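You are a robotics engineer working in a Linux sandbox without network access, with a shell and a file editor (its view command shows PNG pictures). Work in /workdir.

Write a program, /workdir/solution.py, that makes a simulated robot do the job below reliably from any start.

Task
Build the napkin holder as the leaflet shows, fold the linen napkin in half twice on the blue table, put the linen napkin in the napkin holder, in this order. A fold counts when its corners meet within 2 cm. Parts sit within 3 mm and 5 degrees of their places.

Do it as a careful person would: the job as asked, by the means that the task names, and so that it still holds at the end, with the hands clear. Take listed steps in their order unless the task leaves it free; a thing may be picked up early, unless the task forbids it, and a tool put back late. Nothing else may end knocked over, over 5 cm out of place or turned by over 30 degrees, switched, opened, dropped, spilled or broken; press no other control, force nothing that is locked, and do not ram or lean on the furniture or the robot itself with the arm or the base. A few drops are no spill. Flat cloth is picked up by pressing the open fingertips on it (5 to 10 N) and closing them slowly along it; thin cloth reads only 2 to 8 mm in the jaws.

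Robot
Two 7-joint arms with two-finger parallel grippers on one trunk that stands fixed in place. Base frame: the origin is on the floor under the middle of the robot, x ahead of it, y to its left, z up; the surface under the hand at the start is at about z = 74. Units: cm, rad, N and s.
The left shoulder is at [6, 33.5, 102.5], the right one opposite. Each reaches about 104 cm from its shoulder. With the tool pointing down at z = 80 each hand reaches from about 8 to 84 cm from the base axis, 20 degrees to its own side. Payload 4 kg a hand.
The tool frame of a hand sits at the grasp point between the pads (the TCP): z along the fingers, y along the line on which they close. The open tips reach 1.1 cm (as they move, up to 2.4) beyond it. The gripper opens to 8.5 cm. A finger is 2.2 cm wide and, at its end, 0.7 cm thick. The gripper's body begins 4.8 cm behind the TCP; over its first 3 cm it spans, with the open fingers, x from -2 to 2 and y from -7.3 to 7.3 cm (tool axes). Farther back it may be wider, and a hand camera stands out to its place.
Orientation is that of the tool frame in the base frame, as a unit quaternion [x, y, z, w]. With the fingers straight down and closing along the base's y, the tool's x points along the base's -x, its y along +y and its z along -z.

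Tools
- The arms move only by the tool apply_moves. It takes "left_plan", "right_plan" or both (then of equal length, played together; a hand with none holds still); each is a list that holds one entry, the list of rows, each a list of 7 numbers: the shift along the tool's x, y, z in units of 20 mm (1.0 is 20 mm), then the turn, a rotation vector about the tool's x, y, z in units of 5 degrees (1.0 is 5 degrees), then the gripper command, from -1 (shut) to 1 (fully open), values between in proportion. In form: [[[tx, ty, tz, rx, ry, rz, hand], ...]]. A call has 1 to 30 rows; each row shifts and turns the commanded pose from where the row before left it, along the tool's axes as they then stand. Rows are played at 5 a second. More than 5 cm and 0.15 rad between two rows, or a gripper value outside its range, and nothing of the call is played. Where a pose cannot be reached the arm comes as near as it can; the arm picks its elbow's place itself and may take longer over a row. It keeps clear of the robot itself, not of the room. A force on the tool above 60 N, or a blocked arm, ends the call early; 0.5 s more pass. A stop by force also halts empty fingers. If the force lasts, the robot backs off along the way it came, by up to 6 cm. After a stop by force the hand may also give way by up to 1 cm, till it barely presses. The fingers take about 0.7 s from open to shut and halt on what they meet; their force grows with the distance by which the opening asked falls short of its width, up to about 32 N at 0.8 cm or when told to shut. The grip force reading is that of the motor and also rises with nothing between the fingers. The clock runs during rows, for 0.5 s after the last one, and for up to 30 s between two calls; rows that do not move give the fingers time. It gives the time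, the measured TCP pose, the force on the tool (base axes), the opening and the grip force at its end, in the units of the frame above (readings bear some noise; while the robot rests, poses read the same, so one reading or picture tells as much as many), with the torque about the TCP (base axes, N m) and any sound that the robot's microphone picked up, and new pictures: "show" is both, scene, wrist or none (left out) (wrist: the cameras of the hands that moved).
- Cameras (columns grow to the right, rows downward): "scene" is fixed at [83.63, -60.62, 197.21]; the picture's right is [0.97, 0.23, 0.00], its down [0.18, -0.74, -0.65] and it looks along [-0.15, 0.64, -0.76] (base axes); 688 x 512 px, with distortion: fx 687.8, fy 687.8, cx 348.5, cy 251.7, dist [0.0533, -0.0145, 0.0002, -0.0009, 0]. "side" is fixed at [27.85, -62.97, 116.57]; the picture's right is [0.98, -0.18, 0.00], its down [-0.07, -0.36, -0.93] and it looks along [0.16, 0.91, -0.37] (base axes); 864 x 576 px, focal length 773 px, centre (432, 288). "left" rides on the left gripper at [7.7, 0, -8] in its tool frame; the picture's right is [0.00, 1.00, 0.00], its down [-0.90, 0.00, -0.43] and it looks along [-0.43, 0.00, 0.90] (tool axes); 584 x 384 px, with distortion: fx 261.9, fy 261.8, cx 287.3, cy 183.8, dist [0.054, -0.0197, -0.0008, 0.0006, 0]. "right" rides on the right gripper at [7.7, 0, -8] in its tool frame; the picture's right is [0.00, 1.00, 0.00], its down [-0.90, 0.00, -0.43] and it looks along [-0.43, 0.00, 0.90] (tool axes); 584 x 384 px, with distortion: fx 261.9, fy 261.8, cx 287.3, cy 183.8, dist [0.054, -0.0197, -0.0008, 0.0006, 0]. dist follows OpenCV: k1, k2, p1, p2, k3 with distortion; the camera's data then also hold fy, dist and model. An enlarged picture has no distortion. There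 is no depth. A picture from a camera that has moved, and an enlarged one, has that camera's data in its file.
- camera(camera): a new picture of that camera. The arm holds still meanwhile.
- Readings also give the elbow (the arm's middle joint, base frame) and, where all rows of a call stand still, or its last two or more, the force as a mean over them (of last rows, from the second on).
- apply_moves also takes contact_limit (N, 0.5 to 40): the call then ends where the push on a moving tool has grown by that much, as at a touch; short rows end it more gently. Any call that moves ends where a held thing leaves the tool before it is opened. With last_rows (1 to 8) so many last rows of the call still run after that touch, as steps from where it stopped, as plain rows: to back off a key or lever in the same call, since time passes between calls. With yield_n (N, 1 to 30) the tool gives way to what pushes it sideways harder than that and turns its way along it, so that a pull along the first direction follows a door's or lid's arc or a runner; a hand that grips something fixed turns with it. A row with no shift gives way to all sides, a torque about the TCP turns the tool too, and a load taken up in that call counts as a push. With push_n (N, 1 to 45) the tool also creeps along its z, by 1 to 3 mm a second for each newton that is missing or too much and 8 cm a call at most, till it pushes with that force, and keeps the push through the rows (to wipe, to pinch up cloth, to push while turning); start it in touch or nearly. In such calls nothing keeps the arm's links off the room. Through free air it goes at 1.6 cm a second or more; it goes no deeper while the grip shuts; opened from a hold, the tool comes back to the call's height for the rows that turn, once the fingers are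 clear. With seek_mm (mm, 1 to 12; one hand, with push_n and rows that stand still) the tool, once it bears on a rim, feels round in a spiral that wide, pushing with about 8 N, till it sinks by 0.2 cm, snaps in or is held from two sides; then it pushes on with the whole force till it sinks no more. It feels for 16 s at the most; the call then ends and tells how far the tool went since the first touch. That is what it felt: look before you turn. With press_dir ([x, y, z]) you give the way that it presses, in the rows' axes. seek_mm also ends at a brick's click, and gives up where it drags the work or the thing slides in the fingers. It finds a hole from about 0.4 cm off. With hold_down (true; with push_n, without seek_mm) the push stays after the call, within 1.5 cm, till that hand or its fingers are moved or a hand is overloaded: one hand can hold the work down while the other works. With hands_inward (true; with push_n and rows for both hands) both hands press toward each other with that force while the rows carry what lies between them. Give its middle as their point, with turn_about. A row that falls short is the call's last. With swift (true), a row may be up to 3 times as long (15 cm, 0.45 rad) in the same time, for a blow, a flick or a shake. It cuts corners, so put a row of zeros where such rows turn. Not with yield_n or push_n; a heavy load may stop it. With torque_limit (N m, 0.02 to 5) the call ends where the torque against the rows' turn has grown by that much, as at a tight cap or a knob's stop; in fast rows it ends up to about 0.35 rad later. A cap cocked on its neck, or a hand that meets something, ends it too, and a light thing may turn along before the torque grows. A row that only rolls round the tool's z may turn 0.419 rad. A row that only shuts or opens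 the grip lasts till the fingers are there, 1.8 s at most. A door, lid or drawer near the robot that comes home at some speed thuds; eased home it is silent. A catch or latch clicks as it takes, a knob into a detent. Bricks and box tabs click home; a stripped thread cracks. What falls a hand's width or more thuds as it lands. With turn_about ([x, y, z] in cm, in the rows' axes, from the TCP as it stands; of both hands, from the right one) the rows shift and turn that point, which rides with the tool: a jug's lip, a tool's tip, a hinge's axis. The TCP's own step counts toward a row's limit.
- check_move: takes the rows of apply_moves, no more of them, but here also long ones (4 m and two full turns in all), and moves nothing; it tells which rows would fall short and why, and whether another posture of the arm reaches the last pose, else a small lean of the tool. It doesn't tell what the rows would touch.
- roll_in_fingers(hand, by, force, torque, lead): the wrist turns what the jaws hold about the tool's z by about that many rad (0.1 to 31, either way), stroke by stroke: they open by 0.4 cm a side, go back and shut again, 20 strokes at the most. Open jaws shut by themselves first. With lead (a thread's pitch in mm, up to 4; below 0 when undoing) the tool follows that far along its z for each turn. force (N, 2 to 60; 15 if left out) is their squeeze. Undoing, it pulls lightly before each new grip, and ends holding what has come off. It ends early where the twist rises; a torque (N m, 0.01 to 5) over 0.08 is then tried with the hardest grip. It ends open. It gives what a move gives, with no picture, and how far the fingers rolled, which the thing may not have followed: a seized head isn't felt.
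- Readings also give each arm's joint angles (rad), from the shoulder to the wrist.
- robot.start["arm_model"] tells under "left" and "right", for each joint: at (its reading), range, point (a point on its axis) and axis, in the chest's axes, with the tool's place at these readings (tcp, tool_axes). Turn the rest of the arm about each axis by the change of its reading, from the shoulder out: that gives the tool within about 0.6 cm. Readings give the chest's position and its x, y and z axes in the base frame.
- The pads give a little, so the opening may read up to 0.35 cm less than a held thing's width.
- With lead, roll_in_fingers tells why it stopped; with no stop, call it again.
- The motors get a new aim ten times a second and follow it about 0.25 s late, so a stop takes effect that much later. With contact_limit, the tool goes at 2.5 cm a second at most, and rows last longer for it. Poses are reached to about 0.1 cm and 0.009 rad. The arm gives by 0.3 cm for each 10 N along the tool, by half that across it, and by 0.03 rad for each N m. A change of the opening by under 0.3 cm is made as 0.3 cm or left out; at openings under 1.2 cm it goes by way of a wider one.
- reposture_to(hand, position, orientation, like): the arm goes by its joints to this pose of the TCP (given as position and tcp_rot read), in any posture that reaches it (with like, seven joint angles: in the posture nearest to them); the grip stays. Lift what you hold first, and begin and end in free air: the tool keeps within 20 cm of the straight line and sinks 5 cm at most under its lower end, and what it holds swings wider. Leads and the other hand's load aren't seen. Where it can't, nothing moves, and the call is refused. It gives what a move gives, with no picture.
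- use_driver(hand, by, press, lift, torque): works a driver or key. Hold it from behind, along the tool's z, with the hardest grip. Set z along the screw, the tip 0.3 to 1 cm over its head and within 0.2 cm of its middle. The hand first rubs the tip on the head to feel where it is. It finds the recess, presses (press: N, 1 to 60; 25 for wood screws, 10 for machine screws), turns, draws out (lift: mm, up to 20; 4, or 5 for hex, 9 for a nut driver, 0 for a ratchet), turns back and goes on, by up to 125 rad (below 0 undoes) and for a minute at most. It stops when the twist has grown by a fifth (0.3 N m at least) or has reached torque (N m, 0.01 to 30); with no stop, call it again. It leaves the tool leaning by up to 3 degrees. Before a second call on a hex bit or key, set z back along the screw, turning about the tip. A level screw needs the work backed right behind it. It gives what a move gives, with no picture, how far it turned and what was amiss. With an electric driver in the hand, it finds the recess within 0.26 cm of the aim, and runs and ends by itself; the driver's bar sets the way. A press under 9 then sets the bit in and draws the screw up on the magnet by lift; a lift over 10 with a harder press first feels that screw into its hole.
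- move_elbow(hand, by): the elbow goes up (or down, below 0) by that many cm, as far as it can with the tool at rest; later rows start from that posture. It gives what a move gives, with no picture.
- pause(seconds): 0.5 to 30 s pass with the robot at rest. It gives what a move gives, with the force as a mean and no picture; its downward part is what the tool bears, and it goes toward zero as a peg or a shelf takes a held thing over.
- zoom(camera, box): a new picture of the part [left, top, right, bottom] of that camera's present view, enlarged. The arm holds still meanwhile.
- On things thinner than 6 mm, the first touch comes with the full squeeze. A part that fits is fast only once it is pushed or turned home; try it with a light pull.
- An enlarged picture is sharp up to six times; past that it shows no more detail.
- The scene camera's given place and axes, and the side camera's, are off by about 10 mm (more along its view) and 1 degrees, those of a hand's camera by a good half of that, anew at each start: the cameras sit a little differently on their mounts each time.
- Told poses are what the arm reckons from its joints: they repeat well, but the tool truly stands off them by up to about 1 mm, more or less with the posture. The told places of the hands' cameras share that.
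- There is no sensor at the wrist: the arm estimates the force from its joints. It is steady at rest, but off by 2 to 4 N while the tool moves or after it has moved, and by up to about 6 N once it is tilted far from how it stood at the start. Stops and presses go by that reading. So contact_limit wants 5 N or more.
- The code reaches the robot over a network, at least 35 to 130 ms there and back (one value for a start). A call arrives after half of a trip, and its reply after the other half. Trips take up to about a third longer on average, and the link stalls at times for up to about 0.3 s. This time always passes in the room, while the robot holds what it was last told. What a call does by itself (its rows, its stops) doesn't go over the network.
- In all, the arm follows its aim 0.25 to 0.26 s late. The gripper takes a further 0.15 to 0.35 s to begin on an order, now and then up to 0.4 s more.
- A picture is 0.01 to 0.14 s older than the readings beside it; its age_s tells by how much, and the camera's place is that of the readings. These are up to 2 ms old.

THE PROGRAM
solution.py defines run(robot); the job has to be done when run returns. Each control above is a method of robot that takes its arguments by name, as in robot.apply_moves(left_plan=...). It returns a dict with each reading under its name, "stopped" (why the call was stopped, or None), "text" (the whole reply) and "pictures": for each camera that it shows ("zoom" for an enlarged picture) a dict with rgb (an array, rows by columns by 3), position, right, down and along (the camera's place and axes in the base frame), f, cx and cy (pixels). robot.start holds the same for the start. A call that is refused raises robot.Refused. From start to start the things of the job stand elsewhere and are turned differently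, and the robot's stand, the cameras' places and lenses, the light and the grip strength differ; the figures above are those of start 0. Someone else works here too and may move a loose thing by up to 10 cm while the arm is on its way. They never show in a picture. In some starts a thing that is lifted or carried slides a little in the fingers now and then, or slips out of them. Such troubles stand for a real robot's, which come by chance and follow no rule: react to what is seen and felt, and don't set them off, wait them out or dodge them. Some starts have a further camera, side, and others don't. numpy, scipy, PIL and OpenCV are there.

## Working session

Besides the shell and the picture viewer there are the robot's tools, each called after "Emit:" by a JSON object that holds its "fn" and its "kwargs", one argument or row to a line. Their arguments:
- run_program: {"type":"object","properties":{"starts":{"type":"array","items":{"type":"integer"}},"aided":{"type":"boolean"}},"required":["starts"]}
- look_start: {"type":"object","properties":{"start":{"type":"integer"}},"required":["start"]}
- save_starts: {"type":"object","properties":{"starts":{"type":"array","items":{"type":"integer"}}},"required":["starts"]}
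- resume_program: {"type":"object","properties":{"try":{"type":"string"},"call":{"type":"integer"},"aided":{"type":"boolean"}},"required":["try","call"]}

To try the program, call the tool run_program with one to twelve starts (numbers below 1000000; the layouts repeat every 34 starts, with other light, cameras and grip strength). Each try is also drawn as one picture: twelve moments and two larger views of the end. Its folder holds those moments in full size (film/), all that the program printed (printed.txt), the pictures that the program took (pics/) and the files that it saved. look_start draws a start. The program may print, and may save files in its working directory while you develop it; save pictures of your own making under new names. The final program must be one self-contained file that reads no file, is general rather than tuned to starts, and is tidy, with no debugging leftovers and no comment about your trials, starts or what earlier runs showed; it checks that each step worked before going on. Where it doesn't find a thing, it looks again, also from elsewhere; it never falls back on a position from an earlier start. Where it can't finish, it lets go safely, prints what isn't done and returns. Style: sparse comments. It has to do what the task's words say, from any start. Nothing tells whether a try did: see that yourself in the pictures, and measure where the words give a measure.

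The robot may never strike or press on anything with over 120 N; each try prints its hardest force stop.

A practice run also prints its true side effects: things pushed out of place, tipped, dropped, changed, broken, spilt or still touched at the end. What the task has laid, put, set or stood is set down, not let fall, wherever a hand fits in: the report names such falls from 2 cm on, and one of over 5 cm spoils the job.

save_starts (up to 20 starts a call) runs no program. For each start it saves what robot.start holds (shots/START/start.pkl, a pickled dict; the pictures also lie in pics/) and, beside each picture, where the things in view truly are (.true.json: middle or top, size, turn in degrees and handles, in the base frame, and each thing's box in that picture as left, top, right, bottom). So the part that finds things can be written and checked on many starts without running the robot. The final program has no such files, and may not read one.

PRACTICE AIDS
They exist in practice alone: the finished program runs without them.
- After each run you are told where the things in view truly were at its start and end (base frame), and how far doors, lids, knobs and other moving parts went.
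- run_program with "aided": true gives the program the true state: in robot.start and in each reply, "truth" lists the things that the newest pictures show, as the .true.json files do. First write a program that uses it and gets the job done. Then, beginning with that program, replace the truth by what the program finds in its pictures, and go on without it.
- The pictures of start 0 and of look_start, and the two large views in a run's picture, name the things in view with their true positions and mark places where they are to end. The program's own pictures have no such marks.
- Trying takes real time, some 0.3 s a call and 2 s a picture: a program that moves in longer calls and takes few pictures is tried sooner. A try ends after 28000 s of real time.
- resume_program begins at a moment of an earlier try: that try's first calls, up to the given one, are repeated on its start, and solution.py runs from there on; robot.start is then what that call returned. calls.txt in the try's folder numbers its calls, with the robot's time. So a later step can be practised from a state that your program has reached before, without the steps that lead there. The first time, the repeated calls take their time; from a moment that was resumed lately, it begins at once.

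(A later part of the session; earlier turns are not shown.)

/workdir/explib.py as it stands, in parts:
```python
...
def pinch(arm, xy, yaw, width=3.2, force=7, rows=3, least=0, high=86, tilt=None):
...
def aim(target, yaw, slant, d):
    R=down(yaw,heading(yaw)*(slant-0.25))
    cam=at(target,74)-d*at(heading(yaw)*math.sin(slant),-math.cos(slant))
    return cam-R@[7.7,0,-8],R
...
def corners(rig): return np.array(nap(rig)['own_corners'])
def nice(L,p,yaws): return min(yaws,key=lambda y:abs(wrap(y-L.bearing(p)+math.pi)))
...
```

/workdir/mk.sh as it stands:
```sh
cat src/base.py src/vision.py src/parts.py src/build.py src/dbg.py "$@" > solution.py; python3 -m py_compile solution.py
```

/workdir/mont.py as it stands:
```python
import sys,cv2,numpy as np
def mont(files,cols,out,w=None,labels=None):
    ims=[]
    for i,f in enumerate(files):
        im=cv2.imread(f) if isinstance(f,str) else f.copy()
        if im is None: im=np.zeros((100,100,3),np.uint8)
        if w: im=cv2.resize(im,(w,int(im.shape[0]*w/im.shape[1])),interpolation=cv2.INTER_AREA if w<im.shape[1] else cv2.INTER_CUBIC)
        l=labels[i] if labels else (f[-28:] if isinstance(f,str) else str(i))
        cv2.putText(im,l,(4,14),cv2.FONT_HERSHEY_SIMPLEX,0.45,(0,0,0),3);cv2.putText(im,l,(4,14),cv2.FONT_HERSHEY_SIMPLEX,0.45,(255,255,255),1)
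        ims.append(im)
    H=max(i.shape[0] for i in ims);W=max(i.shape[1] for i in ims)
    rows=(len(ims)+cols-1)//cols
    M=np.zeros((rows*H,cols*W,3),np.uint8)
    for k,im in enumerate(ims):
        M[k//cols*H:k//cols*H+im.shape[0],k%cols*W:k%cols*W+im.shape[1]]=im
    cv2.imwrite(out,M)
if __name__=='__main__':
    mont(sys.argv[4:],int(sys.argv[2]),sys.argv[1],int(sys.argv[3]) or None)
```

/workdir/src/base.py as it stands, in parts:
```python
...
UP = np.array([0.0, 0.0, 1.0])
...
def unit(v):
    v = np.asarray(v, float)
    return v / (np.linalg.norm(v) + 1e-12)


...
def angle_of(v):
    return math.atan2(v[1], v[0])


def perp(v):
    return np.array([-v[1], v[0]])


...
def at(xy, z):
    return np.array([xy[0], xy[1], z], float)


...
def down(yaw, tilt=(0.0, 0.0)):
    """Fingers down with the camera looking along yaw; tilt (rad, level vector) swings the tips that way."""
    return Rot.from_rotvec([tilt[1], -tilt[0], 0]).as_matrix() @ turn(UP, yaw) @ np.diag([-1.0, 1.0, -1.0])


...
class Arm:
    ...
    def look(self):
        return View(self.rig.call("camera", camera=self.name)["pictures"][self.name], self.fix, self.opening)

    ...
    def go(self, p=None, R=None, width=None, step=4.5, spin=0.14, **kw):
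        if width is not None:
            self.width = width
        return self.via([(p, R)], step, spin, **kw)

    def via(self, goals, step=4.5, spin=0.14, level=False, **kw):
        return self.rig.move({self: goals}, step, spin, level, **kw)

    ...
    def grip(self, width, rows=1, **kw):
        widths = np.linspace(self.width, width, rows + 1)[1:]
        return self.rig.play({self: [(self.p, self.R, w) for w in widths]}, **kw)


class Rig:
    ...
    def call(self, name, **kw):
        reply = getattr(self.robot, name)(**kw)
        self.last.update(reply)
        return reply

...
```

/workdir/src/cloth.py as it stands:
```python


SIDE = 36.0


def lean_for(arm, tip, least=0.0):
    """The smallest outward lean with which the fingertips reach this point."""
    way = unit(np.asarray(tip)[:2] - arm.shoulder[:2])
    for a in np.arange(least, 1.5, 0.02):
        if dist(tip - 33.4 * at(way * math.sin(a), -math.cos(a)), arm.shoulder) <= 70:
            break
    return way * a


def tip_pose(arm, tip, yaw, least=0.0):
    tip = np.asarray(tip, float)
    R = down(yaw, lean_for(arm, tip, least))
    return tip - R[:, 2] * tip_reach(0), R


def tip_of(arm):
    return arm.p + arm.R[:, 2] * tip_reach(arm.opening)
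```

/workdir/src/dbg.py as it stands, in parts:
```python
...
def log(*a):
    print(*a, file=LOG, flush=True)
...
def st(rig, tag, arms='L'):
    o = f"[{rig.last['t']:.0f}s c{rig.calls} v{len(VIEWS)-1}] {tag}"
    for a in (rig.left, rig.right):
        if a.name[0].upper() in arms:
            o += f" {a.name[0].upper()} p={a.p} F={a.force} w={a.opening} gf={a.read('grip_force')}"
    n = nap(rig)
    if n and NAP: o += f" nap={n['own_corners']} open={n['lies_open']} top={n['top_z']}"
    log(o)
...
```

View /workdir/v/a.jpg

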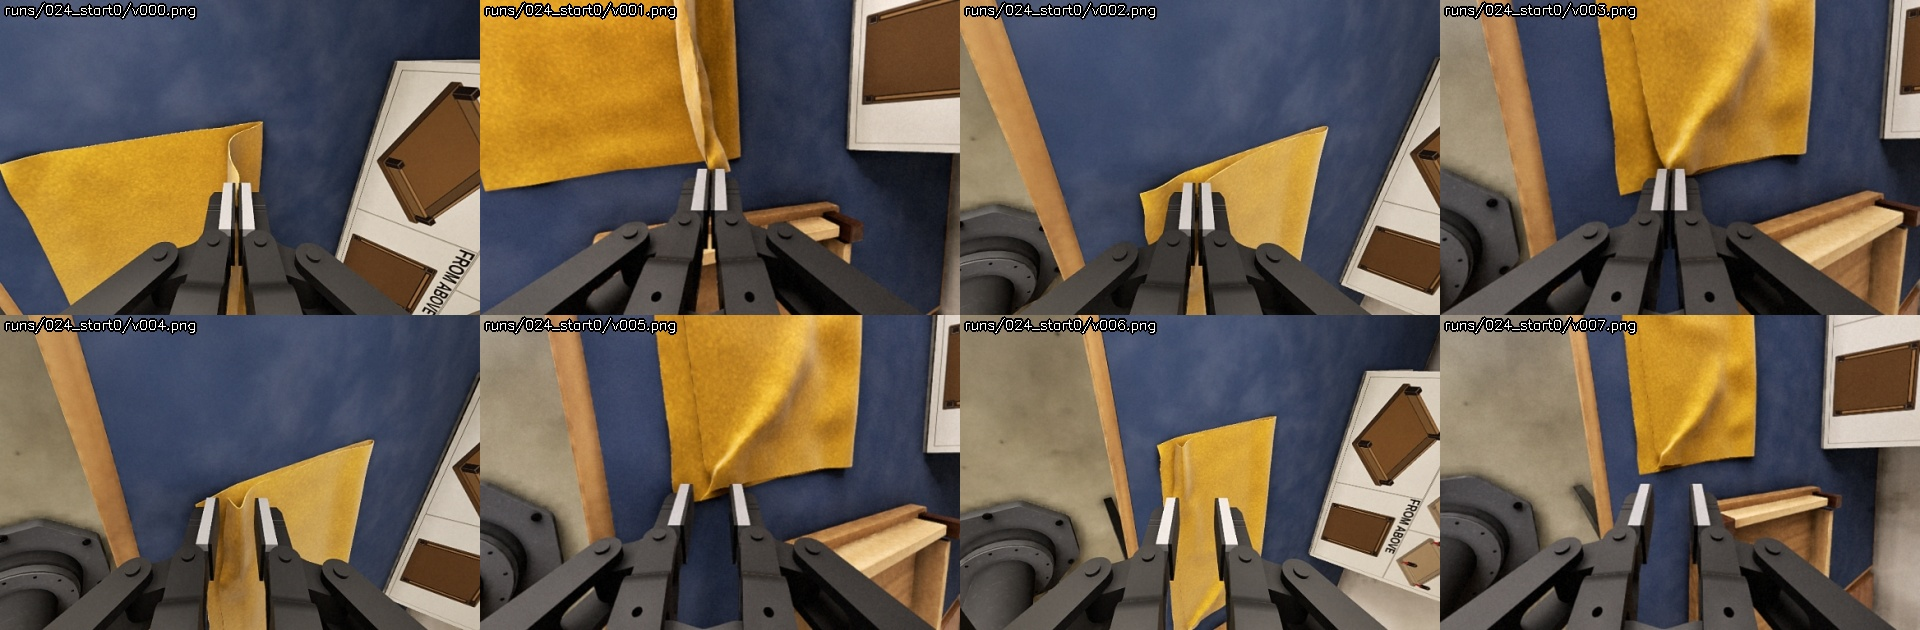

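```bash
cd /workdir; cat > exp.py <<'E'
def run(robot):
    rig = Rig(robot); L = rig.left; Rt = rig.right
    near=34.5; H=math.pi/2
    def K(tag=None):
        rig.call('camera',camera='scene')
        if tag: st(rig,tag,'')
        return corners(rig)
    Rt.go((26,-34,108),down(-2.5))
    k=K(); A,B=k[1,:2],k[0,:2]; u=unit(B-A); n=-perp(u); yaw=angle_of(-u)
    off=4.6
    pinch(L,B+n*off-u*1.0,yaw,3.8,8,tilt=-u*0.35,high=84); K('pinched'); L.look(); log('calls',rig.calls)
    def pose(s,h,lean,dn=0):
        R=down(yaw,u*lean); return at(A+n*(off+dn)+u*s,74+h)-R[:,2]*2.45,R
    L.via([pose(32,5,-0.25),pose(26,11,0),pose(18,13,0.4)],step=1.5); K('top'); L.look()
    L.via([pose(11,10,0.8),pose(5,5,1.05)],step=1.5); K('late'); L.look()
    L.via([pose(1.2,2.4,1.15)],step=1); K('put'); L.look(); log(tip_of(L),'calls',rig.calls)
    L.grip(4.5,rows=5); K('opened'); L.look()
    L.via([(L.p-L.R[:,2]*4,None),(L.p-L.R[:,2]*4+UP*10,None)],step=1.5); K('up')
    L.go(*aim((near+12,36),-H,0.25,34),width=8.5); L.look(); log('calls',rig.calls)
E
sh mk.sh src/cloth.py explib.py exp.py
```

```text
(no output)
```

Emit:
{"fn": "resume_program", "kwargs": {
  "try": "024_start0",
  "call": 225,
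  "aided": true
}}

```text
start 0: the program ran to its end; ended at 426 s after 25 calls; force stops 0; side effects: none; picture: runs/025_start0/film.png
truly, at the start (base frame, cm): napkin holder middle [56.6, 6.3, 74.9], turned -6.0 degrees; corner post middle [38.2, 51.1, 76.4], turned 84.0 degrees; corner post middle [47.1, 35.6, 76.4], turned -125.0 degrees; corner post middle [53.5, 60.1, 76.4], turned 125.0 degrees; corner post middle [42.2, 47.5, 76.4], turned -111.0 degrees; side slat middle [56.8, 28.4, 75.8], turned -163.0 degrees; side slat middle [47.7, 41.4, 75.8], turned 179.0 degrees; side slat middle [65.4, 47.4, 75.8], turned -89.0 degrees; linen napkin middle [57.0, 71.2, 76.2], its own corners [[57.9, 68.5, 74.6], [64.5, 63.5, 74.9], [65.4, 71.6, 77.6], [42.3, 77.5, 74.2]], 24% lying open; blue table top [68.5, 49.0, 74.0], turned 180.0 degrees; napkin holder top [56.6, 6.3, 75.8], turned -6.0 degrees
truly, at the end (base frame, cm): napkin holder middle [57.4, 5.0, 74.9], turned -5.0 degrees; corner post middle [44.2, -6.2, 77.0], turned 85.0 degrees; corner post middle [70.5, 16.1, 77.0], turned 175.0 degrees; corner post middle [68.6, -8.2, 77.0], turned 85.0 degrees; corner post middle [46.4, 17.8, 77.2], turned -95.0 degrees; side slat middle [69.5, 4.0, 76.7], turned -95.0 degrees; side slat middle [58.4, 17.1, 76.7], turned 175.0 degrees; side slat middle [45.2, 6.0, 76.7], turned -95.0 degrees; linen napkin middle [45.0, 38.1, 74.5], its own corners [[32.4, 54.5, 74.3], [38.3, 26.7, 74.1], [40.3, 26.0, 74.8], [40.0, 30.2, 74.7]], 38% lying open; blue table top [68.5, 49.0, 74.0], turned 180.0 degrees; napkin holder top [57.4, 5.0, 75.8], turned -5.0 degrees; leaflet middle [85.2, 46.1, 87.3], turned -91.0 degrees
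```

```bash
cd /workdir; cut -c1-300 runs/025_start0/log.txt; python3 mont.py v/a.jpg 4 480 runs/025_start0/v0*.png $(ls runs/025_start0/pics/*scene.png | tail -5 | head -2)
```

```text
  pinch left [42.8  60.49] lean 0.35 F 4.8 3.6 12.8 11.9 z 0.12 0.09 0.21 w=0.21 gf=32.1 t=405.5
[406s c8 v-1] pinched nap=[[39.7, 62.1, 74.1], [38.3, 26.8, 74.1], [39.6, 27.0, 74.7], [40.2, 61.6, 74.5]] open=0.49 top=75.9
calls 9
[410s c11 v0] top nap=[[37.8, 61.8, 74.1], [38.3, 26.8, 74.1], [39.6, 27.0, 74.7], [42.5, 46.6, 84.6]] open=0.43 top=88.1
[413s c14 v1] late nap=[[35.1, 58.8, 74.7], [38.3, 26.8, 74.1], [39.6, 26.9, 74.7], [41.7, 34.3, 78.9]] open=0.37 top=80.4
[415s c17 v2] put nap=[[32.5, 54.6, 74.2], [38.3, 26.7, 74.1], [40.3, 25.9, 74.6], [40.8, 30.5, 76.8]] open=0.37 top=78.2
[42.73 28.13 76.93] calls 18
[419s c20 v3] opened nap=[[32.4, 54.5, 74.3], [38.3, 26.7, 74.1], [40.3, 26.0, 74.8], [40.0, 30.2, 74.7]] open=0.38 top=77.4
[422s c23 v4] up nap=[[32.4, 54.5, 74.3], [38.3, 26.7, 74.1], [40.3, 26.0, 74.8], [40.0, 30.2, 74.7]] open=0.38 top=77.4
calls 25
```

View /workdir/v/a.jpg

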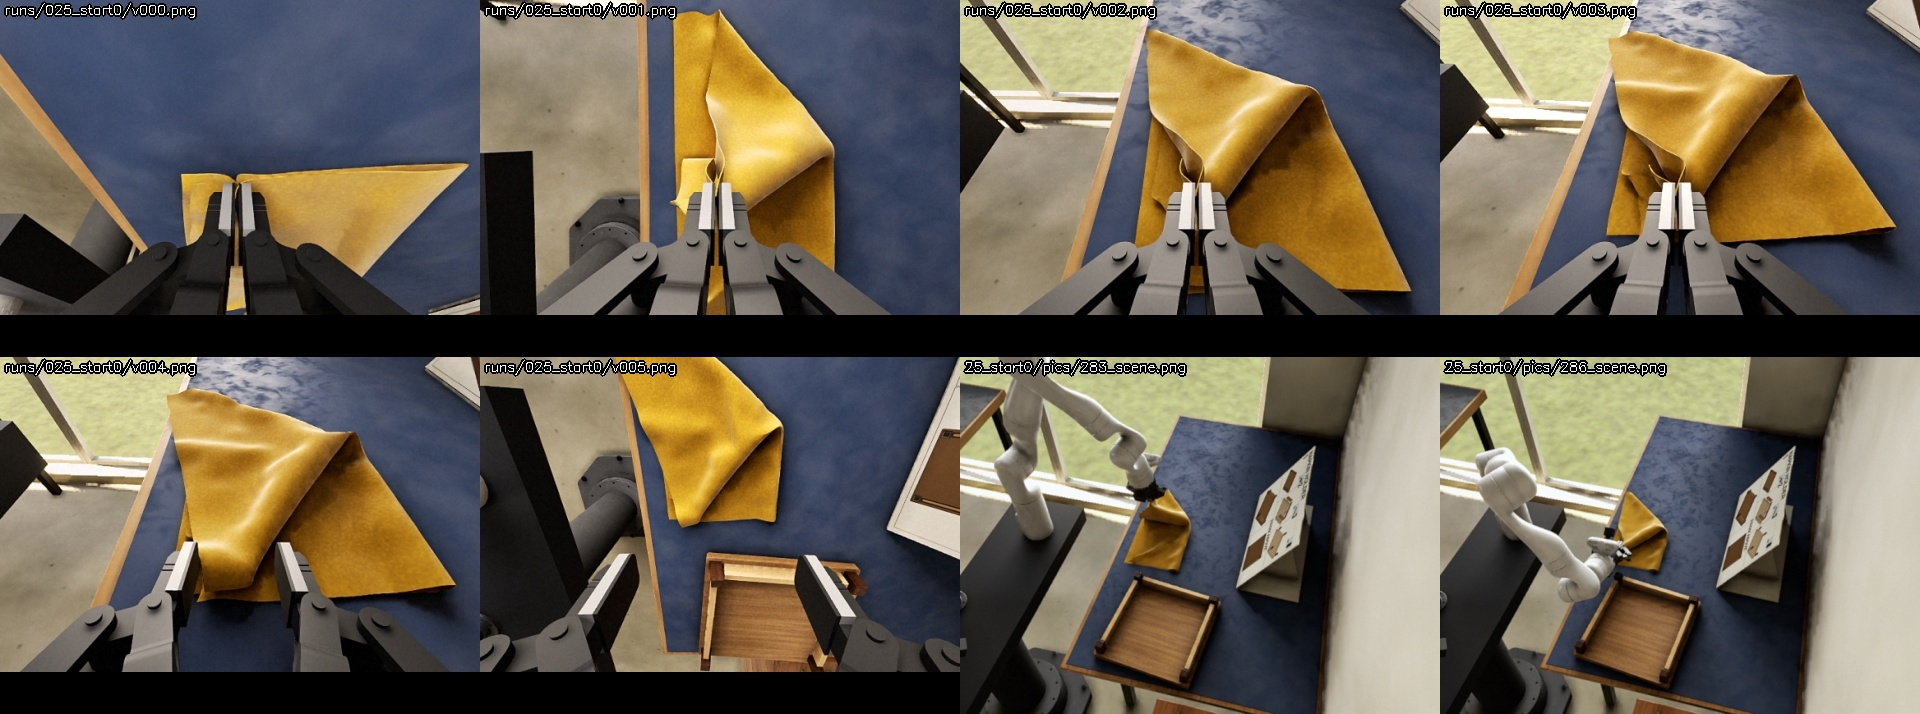

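```bash
cd /workdir; cat > exp.py <<'E'
def run(robot):
    rig = Rig(robot); L = rig.left; Rt = rig.right
    near=34.5; H=math.pi/2
    def K():
        rig.call('camera',camera='scene'); return corners(rig)
    Rt.go((26,-34,108),down(-2.5))
    arm=L
    for name,cl,ctr,w,F,end in (('c',0,(2.0,0.3),4.0,8,0),('c',0,(2.6,0.3),5.2,8,1),('d',1,(0.3,2.0),4.0,8,0),('d',1,(0.3,2.8),5.2,8,1),('c',0,(3.0,0.3),6.0,8,0),('c',0,(2.0,0.5),4.0,12,1),('c',0,(2.6,2.8),5.2,8,0),('c',0,(1.6,0.4),4.6,8,1)):
        (i,i2),(j,j2)=((0,3),(1,2)) if end==0 else ((1,2),(0,3))
        k=K(); A,B=(k[i,:2]+k[i2,:2])/2,(k[j,:2]+k[j2,:2])/2; u=unit(B-A); n=perp(u)*np.sign(perp(u)[0]); F2=np.array([u,n])
        c=F2[cl]; q=A+np.array(ctr)@F2
        pinch(arm,q,nice(arm,A,[angle_of(c)+s*H for s in (1,-1)]),w,F,high=81)
        k1=K(); t=tip_of(arm)
        arm.go(arm.p+UP*7+at(u,0)*3.5,step=2); k2=K(); t2=tip_of(arm); arm.look(); wl=arm.opening
        arm.via([(arm.p-UP*4.5-at(u,0)*1,None),(arm.p-UP*6-at(u,0)*2.5,None)],step=1); t3=tip_of(arm); arm.grip(4.5,rows=3); arm.go(arm.p+UP*4); k3=K()
        r=lambda kk,t:' '.join(str(np.r_[F2@(kk[m]-t)[:2],kk[m,2]-t[2]].round(1)) for m in (i,i2))
        log(name,ctr,w,F,'w',wl,'\n  before',r(k,at(q,74)),'pinched',r(k1,t),'lifted',r(k2,t2),'after',r(k3,at(t3,74)))
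    st(rig,'end','')
E
sh mk.sh src/cloth.py explib.py exp.py
```

```text
(no output)
```

Emit:
{"fn": "resume_program", "kwargs": {
  "try": "024_start0",
  "call": 225,
  "aided": true
}}

```text
start 0: the program ran to its end; ended at 565 s after 113 calls; force stops 0; side effects: none; picture: runs/026_start0/film.png
truly, at the start (base frame, cm): napkin holder middle [56.6, 6.3, 74.9], turned -6.0 degrees; corner post middle [38.2, 51.1, 76.4], turned 84.0 degrees; corner post middle [47.1, 35.6, 76.4], turned -125.0 degrees; corner post middle [53.5, 60.1, 76.4], turned 125.0 degrees; corner post middle [42.2, 47.5, 76.4], turned -111.0 degrees; side slat middle [56.8, 28.4, 75.8], turned -163.0 degrees; side slat middle [47.7, 41.4, 75.8], turned 179.0 degrees; side slat middle [65.4, 47.4, 75.8], turned -89.0 degrees; linen napkin middle [57.0, 71.2, 76.2], its own corners [[57.9, 68.5, 74.6], [64.5, 63.5, 74.9], [65.4, 71.6, 77.6], [42.3, 77.5, 74.2]], 24% lying open; blue table top [68.5, 49.0, 74.0], turned 180.0 degrees; napkin holder top [56.6, 6.3, 75.8], turned -6.0 degrees
truly, at the end (base frame, cm): napkin holder middle [56.6, 6.3, 74.9], turned -6.0 degrees; corner post middle [43.2, -4.6, 77.0], turned 84.0 degrees; corner post middle [70.1, 17.1, 77.0], turned 174.0 degrees; corner post middle [67.5, -7.2, 77.0], turned 84.0 degrees; corner post middle [45.8, 19.7, 77.0], turned -96.0 degrees; side slat middle [68.7, 4.9, 76.7], turned -96.0 degrees; side slat middle [58.0, 18.4, 76.7], turned 174.0 degrees; side slat middle [44.5, 7.5, 76.7], turned -96.0 degrees; linen napkin middle [41.4, 44.8, 74.7], its own corners [[35.1, 60.2, 74.1], [33.7, 30.7, 74.1], [34.3, 31.8, 74.9], [34.5, 59.0, 74.1]], 41% lying open; blue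 table top [68.5, 49.0, 74.0], turned 180.0 degrees; napkin holder top [56.6, 6.3, 75.8], turned -6.0 degrees
```

```bash
cd /workdir; grep -v "  pinch" runs/026_start0/log.txt | cut -c1-300 ; python3 - <<'E'
import cv2,glob
from mont import mont
mont([cv2.imread(f)[60:330,110:470] for f in sorted(glob.glob('runs/026_start0/v0*.png'))],4,'v/a.jpg',420)
E
```

```text
c (2.0, 0.3) 4.0 8 w 1.05 
  before [-2.  -1.4  0.1] [-2.   0.8  0.3] pinched [-0.5 -1.4  0.1] [-0.5 -0.5  1.7] lifted [-5.7 -1.9 -6.6] [-0.4 -0.5  1.7] after [-3.4 -2.3  0.1] [-1.6 -1.4  0.5]
c (2.6, 0.3) 5.2 8 w 0.23 
  before [-2.7 -1.   0.1] [-2.5  0.4  0.8] pinched [-0.2 -0.7  0.1] [0.  0.6 0.7] lifted [ 0.1 -0.7  0.3] [0.  0.5 0.6] after [-0.4 -1.7  0.1] [-0.1 -1.1  1.1]
d (0.3, 2.0) 4.0 8 w 0.23 
  before [-1.  -2.2  0.1] [ 0.4 -1.8  0.6] pinched [-1.2 -0.3 -0. ] [ 0.4 -0.2  0.1] lifted [-1.2 -0.  -0. ] [ 0.4 -0.1  0.1] after [-2.  -1.2  0.2] [-0.8 -1.7  1.3]
d (0.3, 2.8) 5.2 8 w 0.32 
  before [-0.6 -3.2  0.1] [-0.  -2.4  1.1] pinched [-1.  -1.1 -0.1] [-1.3 -0.1  0.9] lifted [-0.8 -1.  -0.5] [-1.3 -0.1  0.9] after [-0.5 -3.7  0.1] [-1.8 -2.7  1.1]
c (3.0, 0.3) 6.0 8 w 0.27 
  before [-3.6 -0.3  0.1] [-2.4 -0.3  0.6] pinched [-1.1 -0.7 -0. ] [-0.1 -0.7  0.9] lifted [-0.8 -0.6 -1. ] [-0.  -0.7  0.8] after [-1.6 -1.5  0.1] [-1.  -1.7  1.8]
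c (2.0, 0.5) 4.0 12 w 0.17 
  before [-1.3 -1.2  0.1] [-2.7  0.2  1.3] pinched [-1.9 -1.7  0.1] [-1.1  0.4 -0.1] lifted [-5.  -2.1 -6.6] [-1.4 -0.1 -0.3] after [-2.7 -2.4  0.1] [-2.3 -0.8  1.3]
c (2.6, 2.8) 5.2 8 w 1.01 
  before [-3.3 -2.8  0.1] [-1.9 -2.8  1.3] pinched [-1.5 -2.8 -0. ] [-0.7 -2.8  0.9] lifted [-0.8 -2.9 -1.1] [-0.7 -2.7  0.8] after [-3.1 -2.8  0.1] [-2.3 -3.1  1.1]
c (1.6, 0.4) 4.6 8 w 0.32 
  before [-2.  -1.1  0. ] [-1.2  0.3  1. ] pinched [-0.6 -0.6 -0.1] [-0.2  1.   1.7] lifted [-0.5 -0.5 -0.5] [-0.1  1.1  1.7] after [-3.3 -0.3  0.1] [-2.2  0.2  0.9]
[565s c113 v7] end nap=[[35.1, 60.2, 74.1], [33.7, 30.7, 74.1], [34.3, 31.8, 74.9], [34.5, 59.0, 74.1]] open=0.41 top=77.8
```

View /workdir/v/a.jpg

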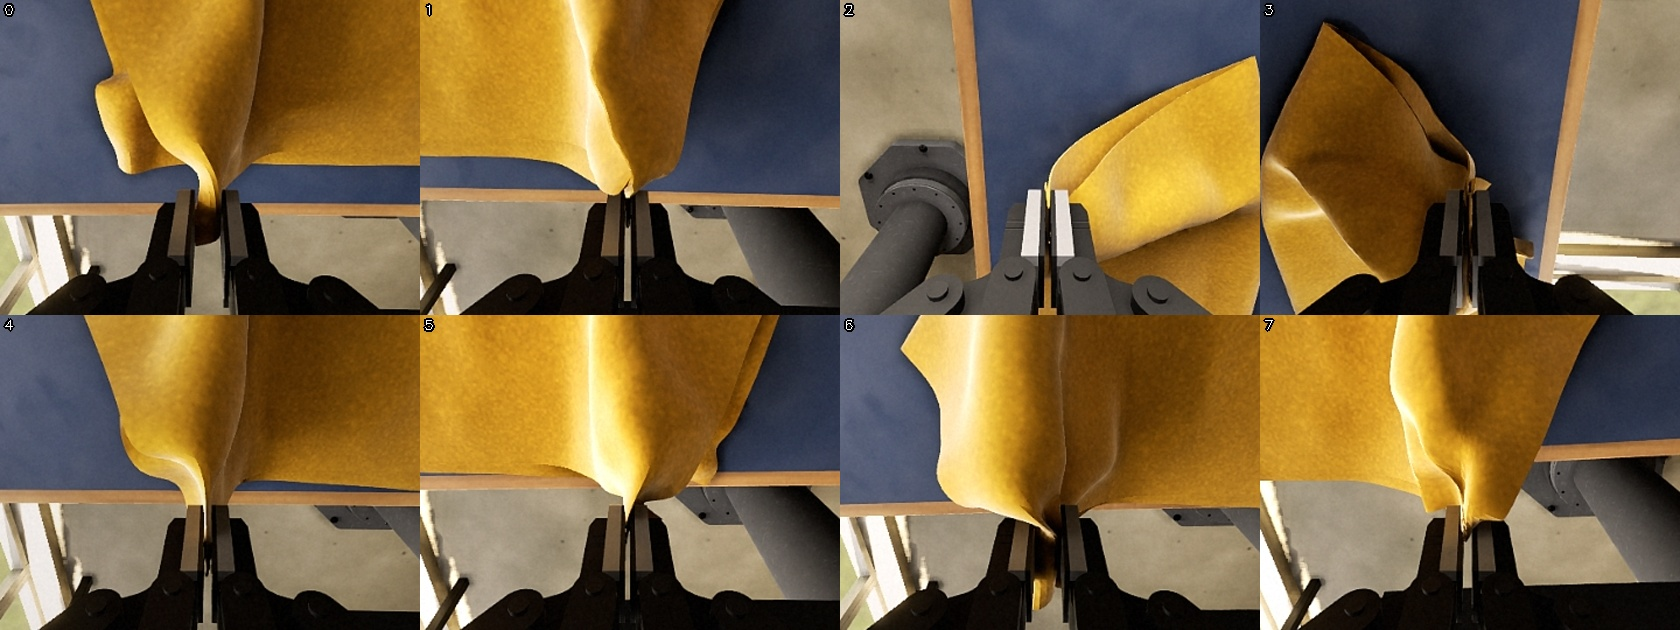

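```bash
cd /workdir && ls && wc -l src/*.py *.py && cat src/base.py
```

```text
__pycache__
exp.py
explib.py
last.py
lib.py
mk.sh
mont.py
pics
runs
shots
solution.py
src
start0
t1.py
t2.py
t3.py
t4.py
t5.py
tl.py
v
  191 src/base.py
  284 src/build.py
   22 src/cloth.py
   57 src/dbg.py
  217 src/parts.py
  106 src/vision.py
   18 exp.py
   41 explib.py
    6 last.py
   13 lib.py
   18 mont.py
  936 solution.py
   37 t1.py
   21 t2.py
   15 t3.py
   18 t4.py
   12 t5.py
    8 tl.py
 2020 total
import math
import time

import cv2
import numpy as np
from scipy import ndimage, optimize
from scipy.spatial.transform import Rotation as Rot

UP = np.array([0.0, 0.0, 1.0])


class Trouble(Exception):
    pass


def unit(v):
    v = np.asarray(v, float)
    return v / (np.linalg.norm(v) + 1e-12)


def dist(a, b):
    return float(np.linalg.norm(np.asarray(a, float) - np.asarray(b, float)))


def wrap(a, period=2 * math.pi):
    return (a + period / 2) % period - period / 2


def heading(a):
    return np.array([math.cos(a), math.sin(a)])


def angle_of(v):
    return math.atan2(v[1], v[0])


def perp(v):
    return np.array([-v[1], v[0]])


def spun(v, a):
    return np.asarray(v) * math.cos(a) + perp(v) * math.sin(a)


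def at(xy, z):
    return np.array([xy[0], xy[1], z], float)


def turn(axis, a):
    return Rot.from_rotvec(unit(axis) * a).as_matrix()


def rotvec(R):
    return Rot.from_matrix(R).as_rotvec()


def down(yaw, tilt=(0.0, 0.0)):
    """Fingers down with the camera looking along yaw; tilt (rad, level vector) swings the tips that way."""
    return Rot.from_rotvec([tilt[1], -tilt[0], 0]).as_matrix() @ turn(UP, yaw) @ np.diag([-1.0, 1.0, -1.0])


def split(R):
    """The yaw and tilt of tool axes."""
    tilt = unit(R[:2, 2]) * math.acos(np.clip(-R[2, 2], -1, 1))
    return angle_of(-(down(0, tilt) @ np.diag([-1.0, 1.0, -1.0])).T @ R[:, 0]), tilt


def tip_reach(width):
    """How far the fingertips stand beyond the TCP at this opening."""
    return math.sqrt(5.715 ** 2 - (width / 2 - 0.49) ** 2) - 3.25


class Leg:
    def __init__(self, p, shift, yaw, change, tilt, bend, level):
        self.p, self.shift, self.yaw, self.change, self.tilt, self.bend, self.level = p, shift, yaw, change, tilt, bend, level
        self.length, self.angle = np.linalg.norm(shift), abs(change) + np.linalg.norm(bend)

    def pose(self, t):
        lean = self.tilt + self.bend * t
        if self.level:
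            lean = (1 - t) * spun(self.tilt, self.change * t) + t * spun(self.tilt + self.bend, self.change * (t - 1))
        return self.p + self.shift * t, down(self.yaw + self.change * t, lean)


class Arm:
    def __init__(self, rig, name):
        self.rig, self.name = rig, name
        self.width = 8.5
        self.shoulder = np.array([6.0, 33.5 if name == "left" else -33.5, 102.5])
        self.roll_sign = -1 if name == "left" else 1
        self.fix = np.zeros(6)

    def read(self, key):
        return self.rig.last[f"{self.name}_{key}"]

    p = property(lambda self: np.array(self.read("position"), float))
    R = property(lambda self: Rot.from_quat(self.read("tcp_rot")).as_matrix())
    q = property(lambda self: np.array(self.read("joint angles"), float))
    force = property(lambda self: np.array(self.read("ft_force"), float))
    opening = property(lambda self: float(self.read("gripper_width")))

    def rows(self, poses):
        p, R, out = self.p, self.R, []
        for pn, Rn, w in poses:
            out.append([*map(float, R.T @ (pn - p) / 2), *map(float, rotvec(R.T @ Rn) / math.radians(5)),
                        float(np.clip(w / 4.25 - 1, -1, 1))])
            p, R = pn, Rn
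        return out

    def bearing(self, p):
        return angle_of(np.asarray(p)[:2] - self.shoulder[:2])

    def wrist_room(self, p, R):
        """How far the wrist's roll stays from its stop, which lies where the camera faces the shoulder."""
        return abs(wrap(split(R)[0] - self.bearing(p)))

    def stretch(self, p, R):
        """How far the wrist would stand beyond its reach."""
        return dist(p - 31 * R[:, 2], self.shoulder) - 71

    def look(self):
        return View(self.rig.call("camera", camera=self.name)["pictures"][self.name], self.fix, self.opening)

    def unwound(self, p, R):
        return self.bearing(p) + (split(R)[0] - self.bearing(p)) % (2 * math.pi) - 2 * math.pi

    def legs(self, goals, level=False):
        """Straight legs through the goals, rolling the way the wrist can; level keeps a held thing level."""
        p, R, out = self.p, self.R, []
        yaw, tilt = split(R)
        mid = self.bearing(p) - math.pi + self.q[6] * self.roll_sign
        yaw = mid + wrap(yaw - mid)
        for pn, Rn in goals:
            pn, Rn = (p if pn is None else np.asarray(pn, float)), (R if Rn is None else Rn)
            change, bend = self.unwound(pn, Rn) - yaw, split(Rn)[1] - tilt
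            if abs(wrap(change)) < 0.05 and dist(p, pn) < 12:
                change = wrap(change)
            out.append(Leg(p, pn - p, yaw, change, tilt, bend, level))
            p, R, yaw, tilt = pn, Rn, yaw + change, tilt + bend
        return out

    def go(self, p=None, R=None, width=None, step=4.5, spin=0.14, **kw):
        if width is not None:
            self.width = width
        return self.via([(p, R)], step, spin, **kw)

    def via(self, goals, step=4.5, spin=0.14, level=False, **kw):
        return self.rig.move({self: goals}, step, spin, level, **kw)

    def push(self, force, rows=4, **kw):
        return self.rig.play({self: [(self.p, self.R, self.width)] * rows}, push_n=force, press_dir=[*map(float, -self.R[2])], **kw)

    def grip(self, width, rows=1, **kw):
        widths = np.linspace(self.width, width, rows + 1)[1:]
        return self.rig.play({self: [(self.p, self.R, w) for w in widths]}, **kw)


class Rig:
    def __init__(self, robot):
        self.robot = robot
        self.last = dict(robot.start)
        self.left, self.right = Arm(self, "left"), Arm(self, "right")

    def call(self, name, **kw):
        reply = getattr(self.robot, name)(**kw)
        self.last.update(reply)
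        return reply

    def move(self, goals, step=4.5, spin=0.14, level=False, **kw):
        """Moves one or both hands through their goals, in step with each other."""
        paths = {arm: [] for arm in goals}
        for k, legs in enumerate(zip(*(arm.legs(g, level) for arm, g in goals.items()))):
            if k == 0 or any(leg.length > 0.2 or leg.angle > 0.002 for leg in legs):
                n = max(1, math.ceil(max(max(leg.length / step, leg.angle / spin) for leg in legs)))
                for arm, leg in zip(goals, legs):
                    paths[arm] += [(*leg.pose(t), arm.width) for t in np.arange(1, n + 1) / n]
        return self.play(paths, **kw)

    def play(self, paths, **kw):
        """Plays pose lists for one or both arms; gives the reason for a stop, if any."""
        n = max(map(len, paths.values()))
        paths = {a: ps + [ps[-1]] * (n - len(ps)) for a, ps in paths.items()}
        size = math.ceil(n / math.ceil(n / 30))
        for k in range(0, n, size):
            plans = {f"{a.name}_plan": [a.rows(ps[k:k + size])] for a, ps in paths.items()}
            reply = self.call("apply_moves", **plans, **kw)
            for a, ps in paths.items():
                a.width = ps[k:k + size][-1][2]
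            if reply["stopped"]:
                return reply["stopped"]
        return None
```

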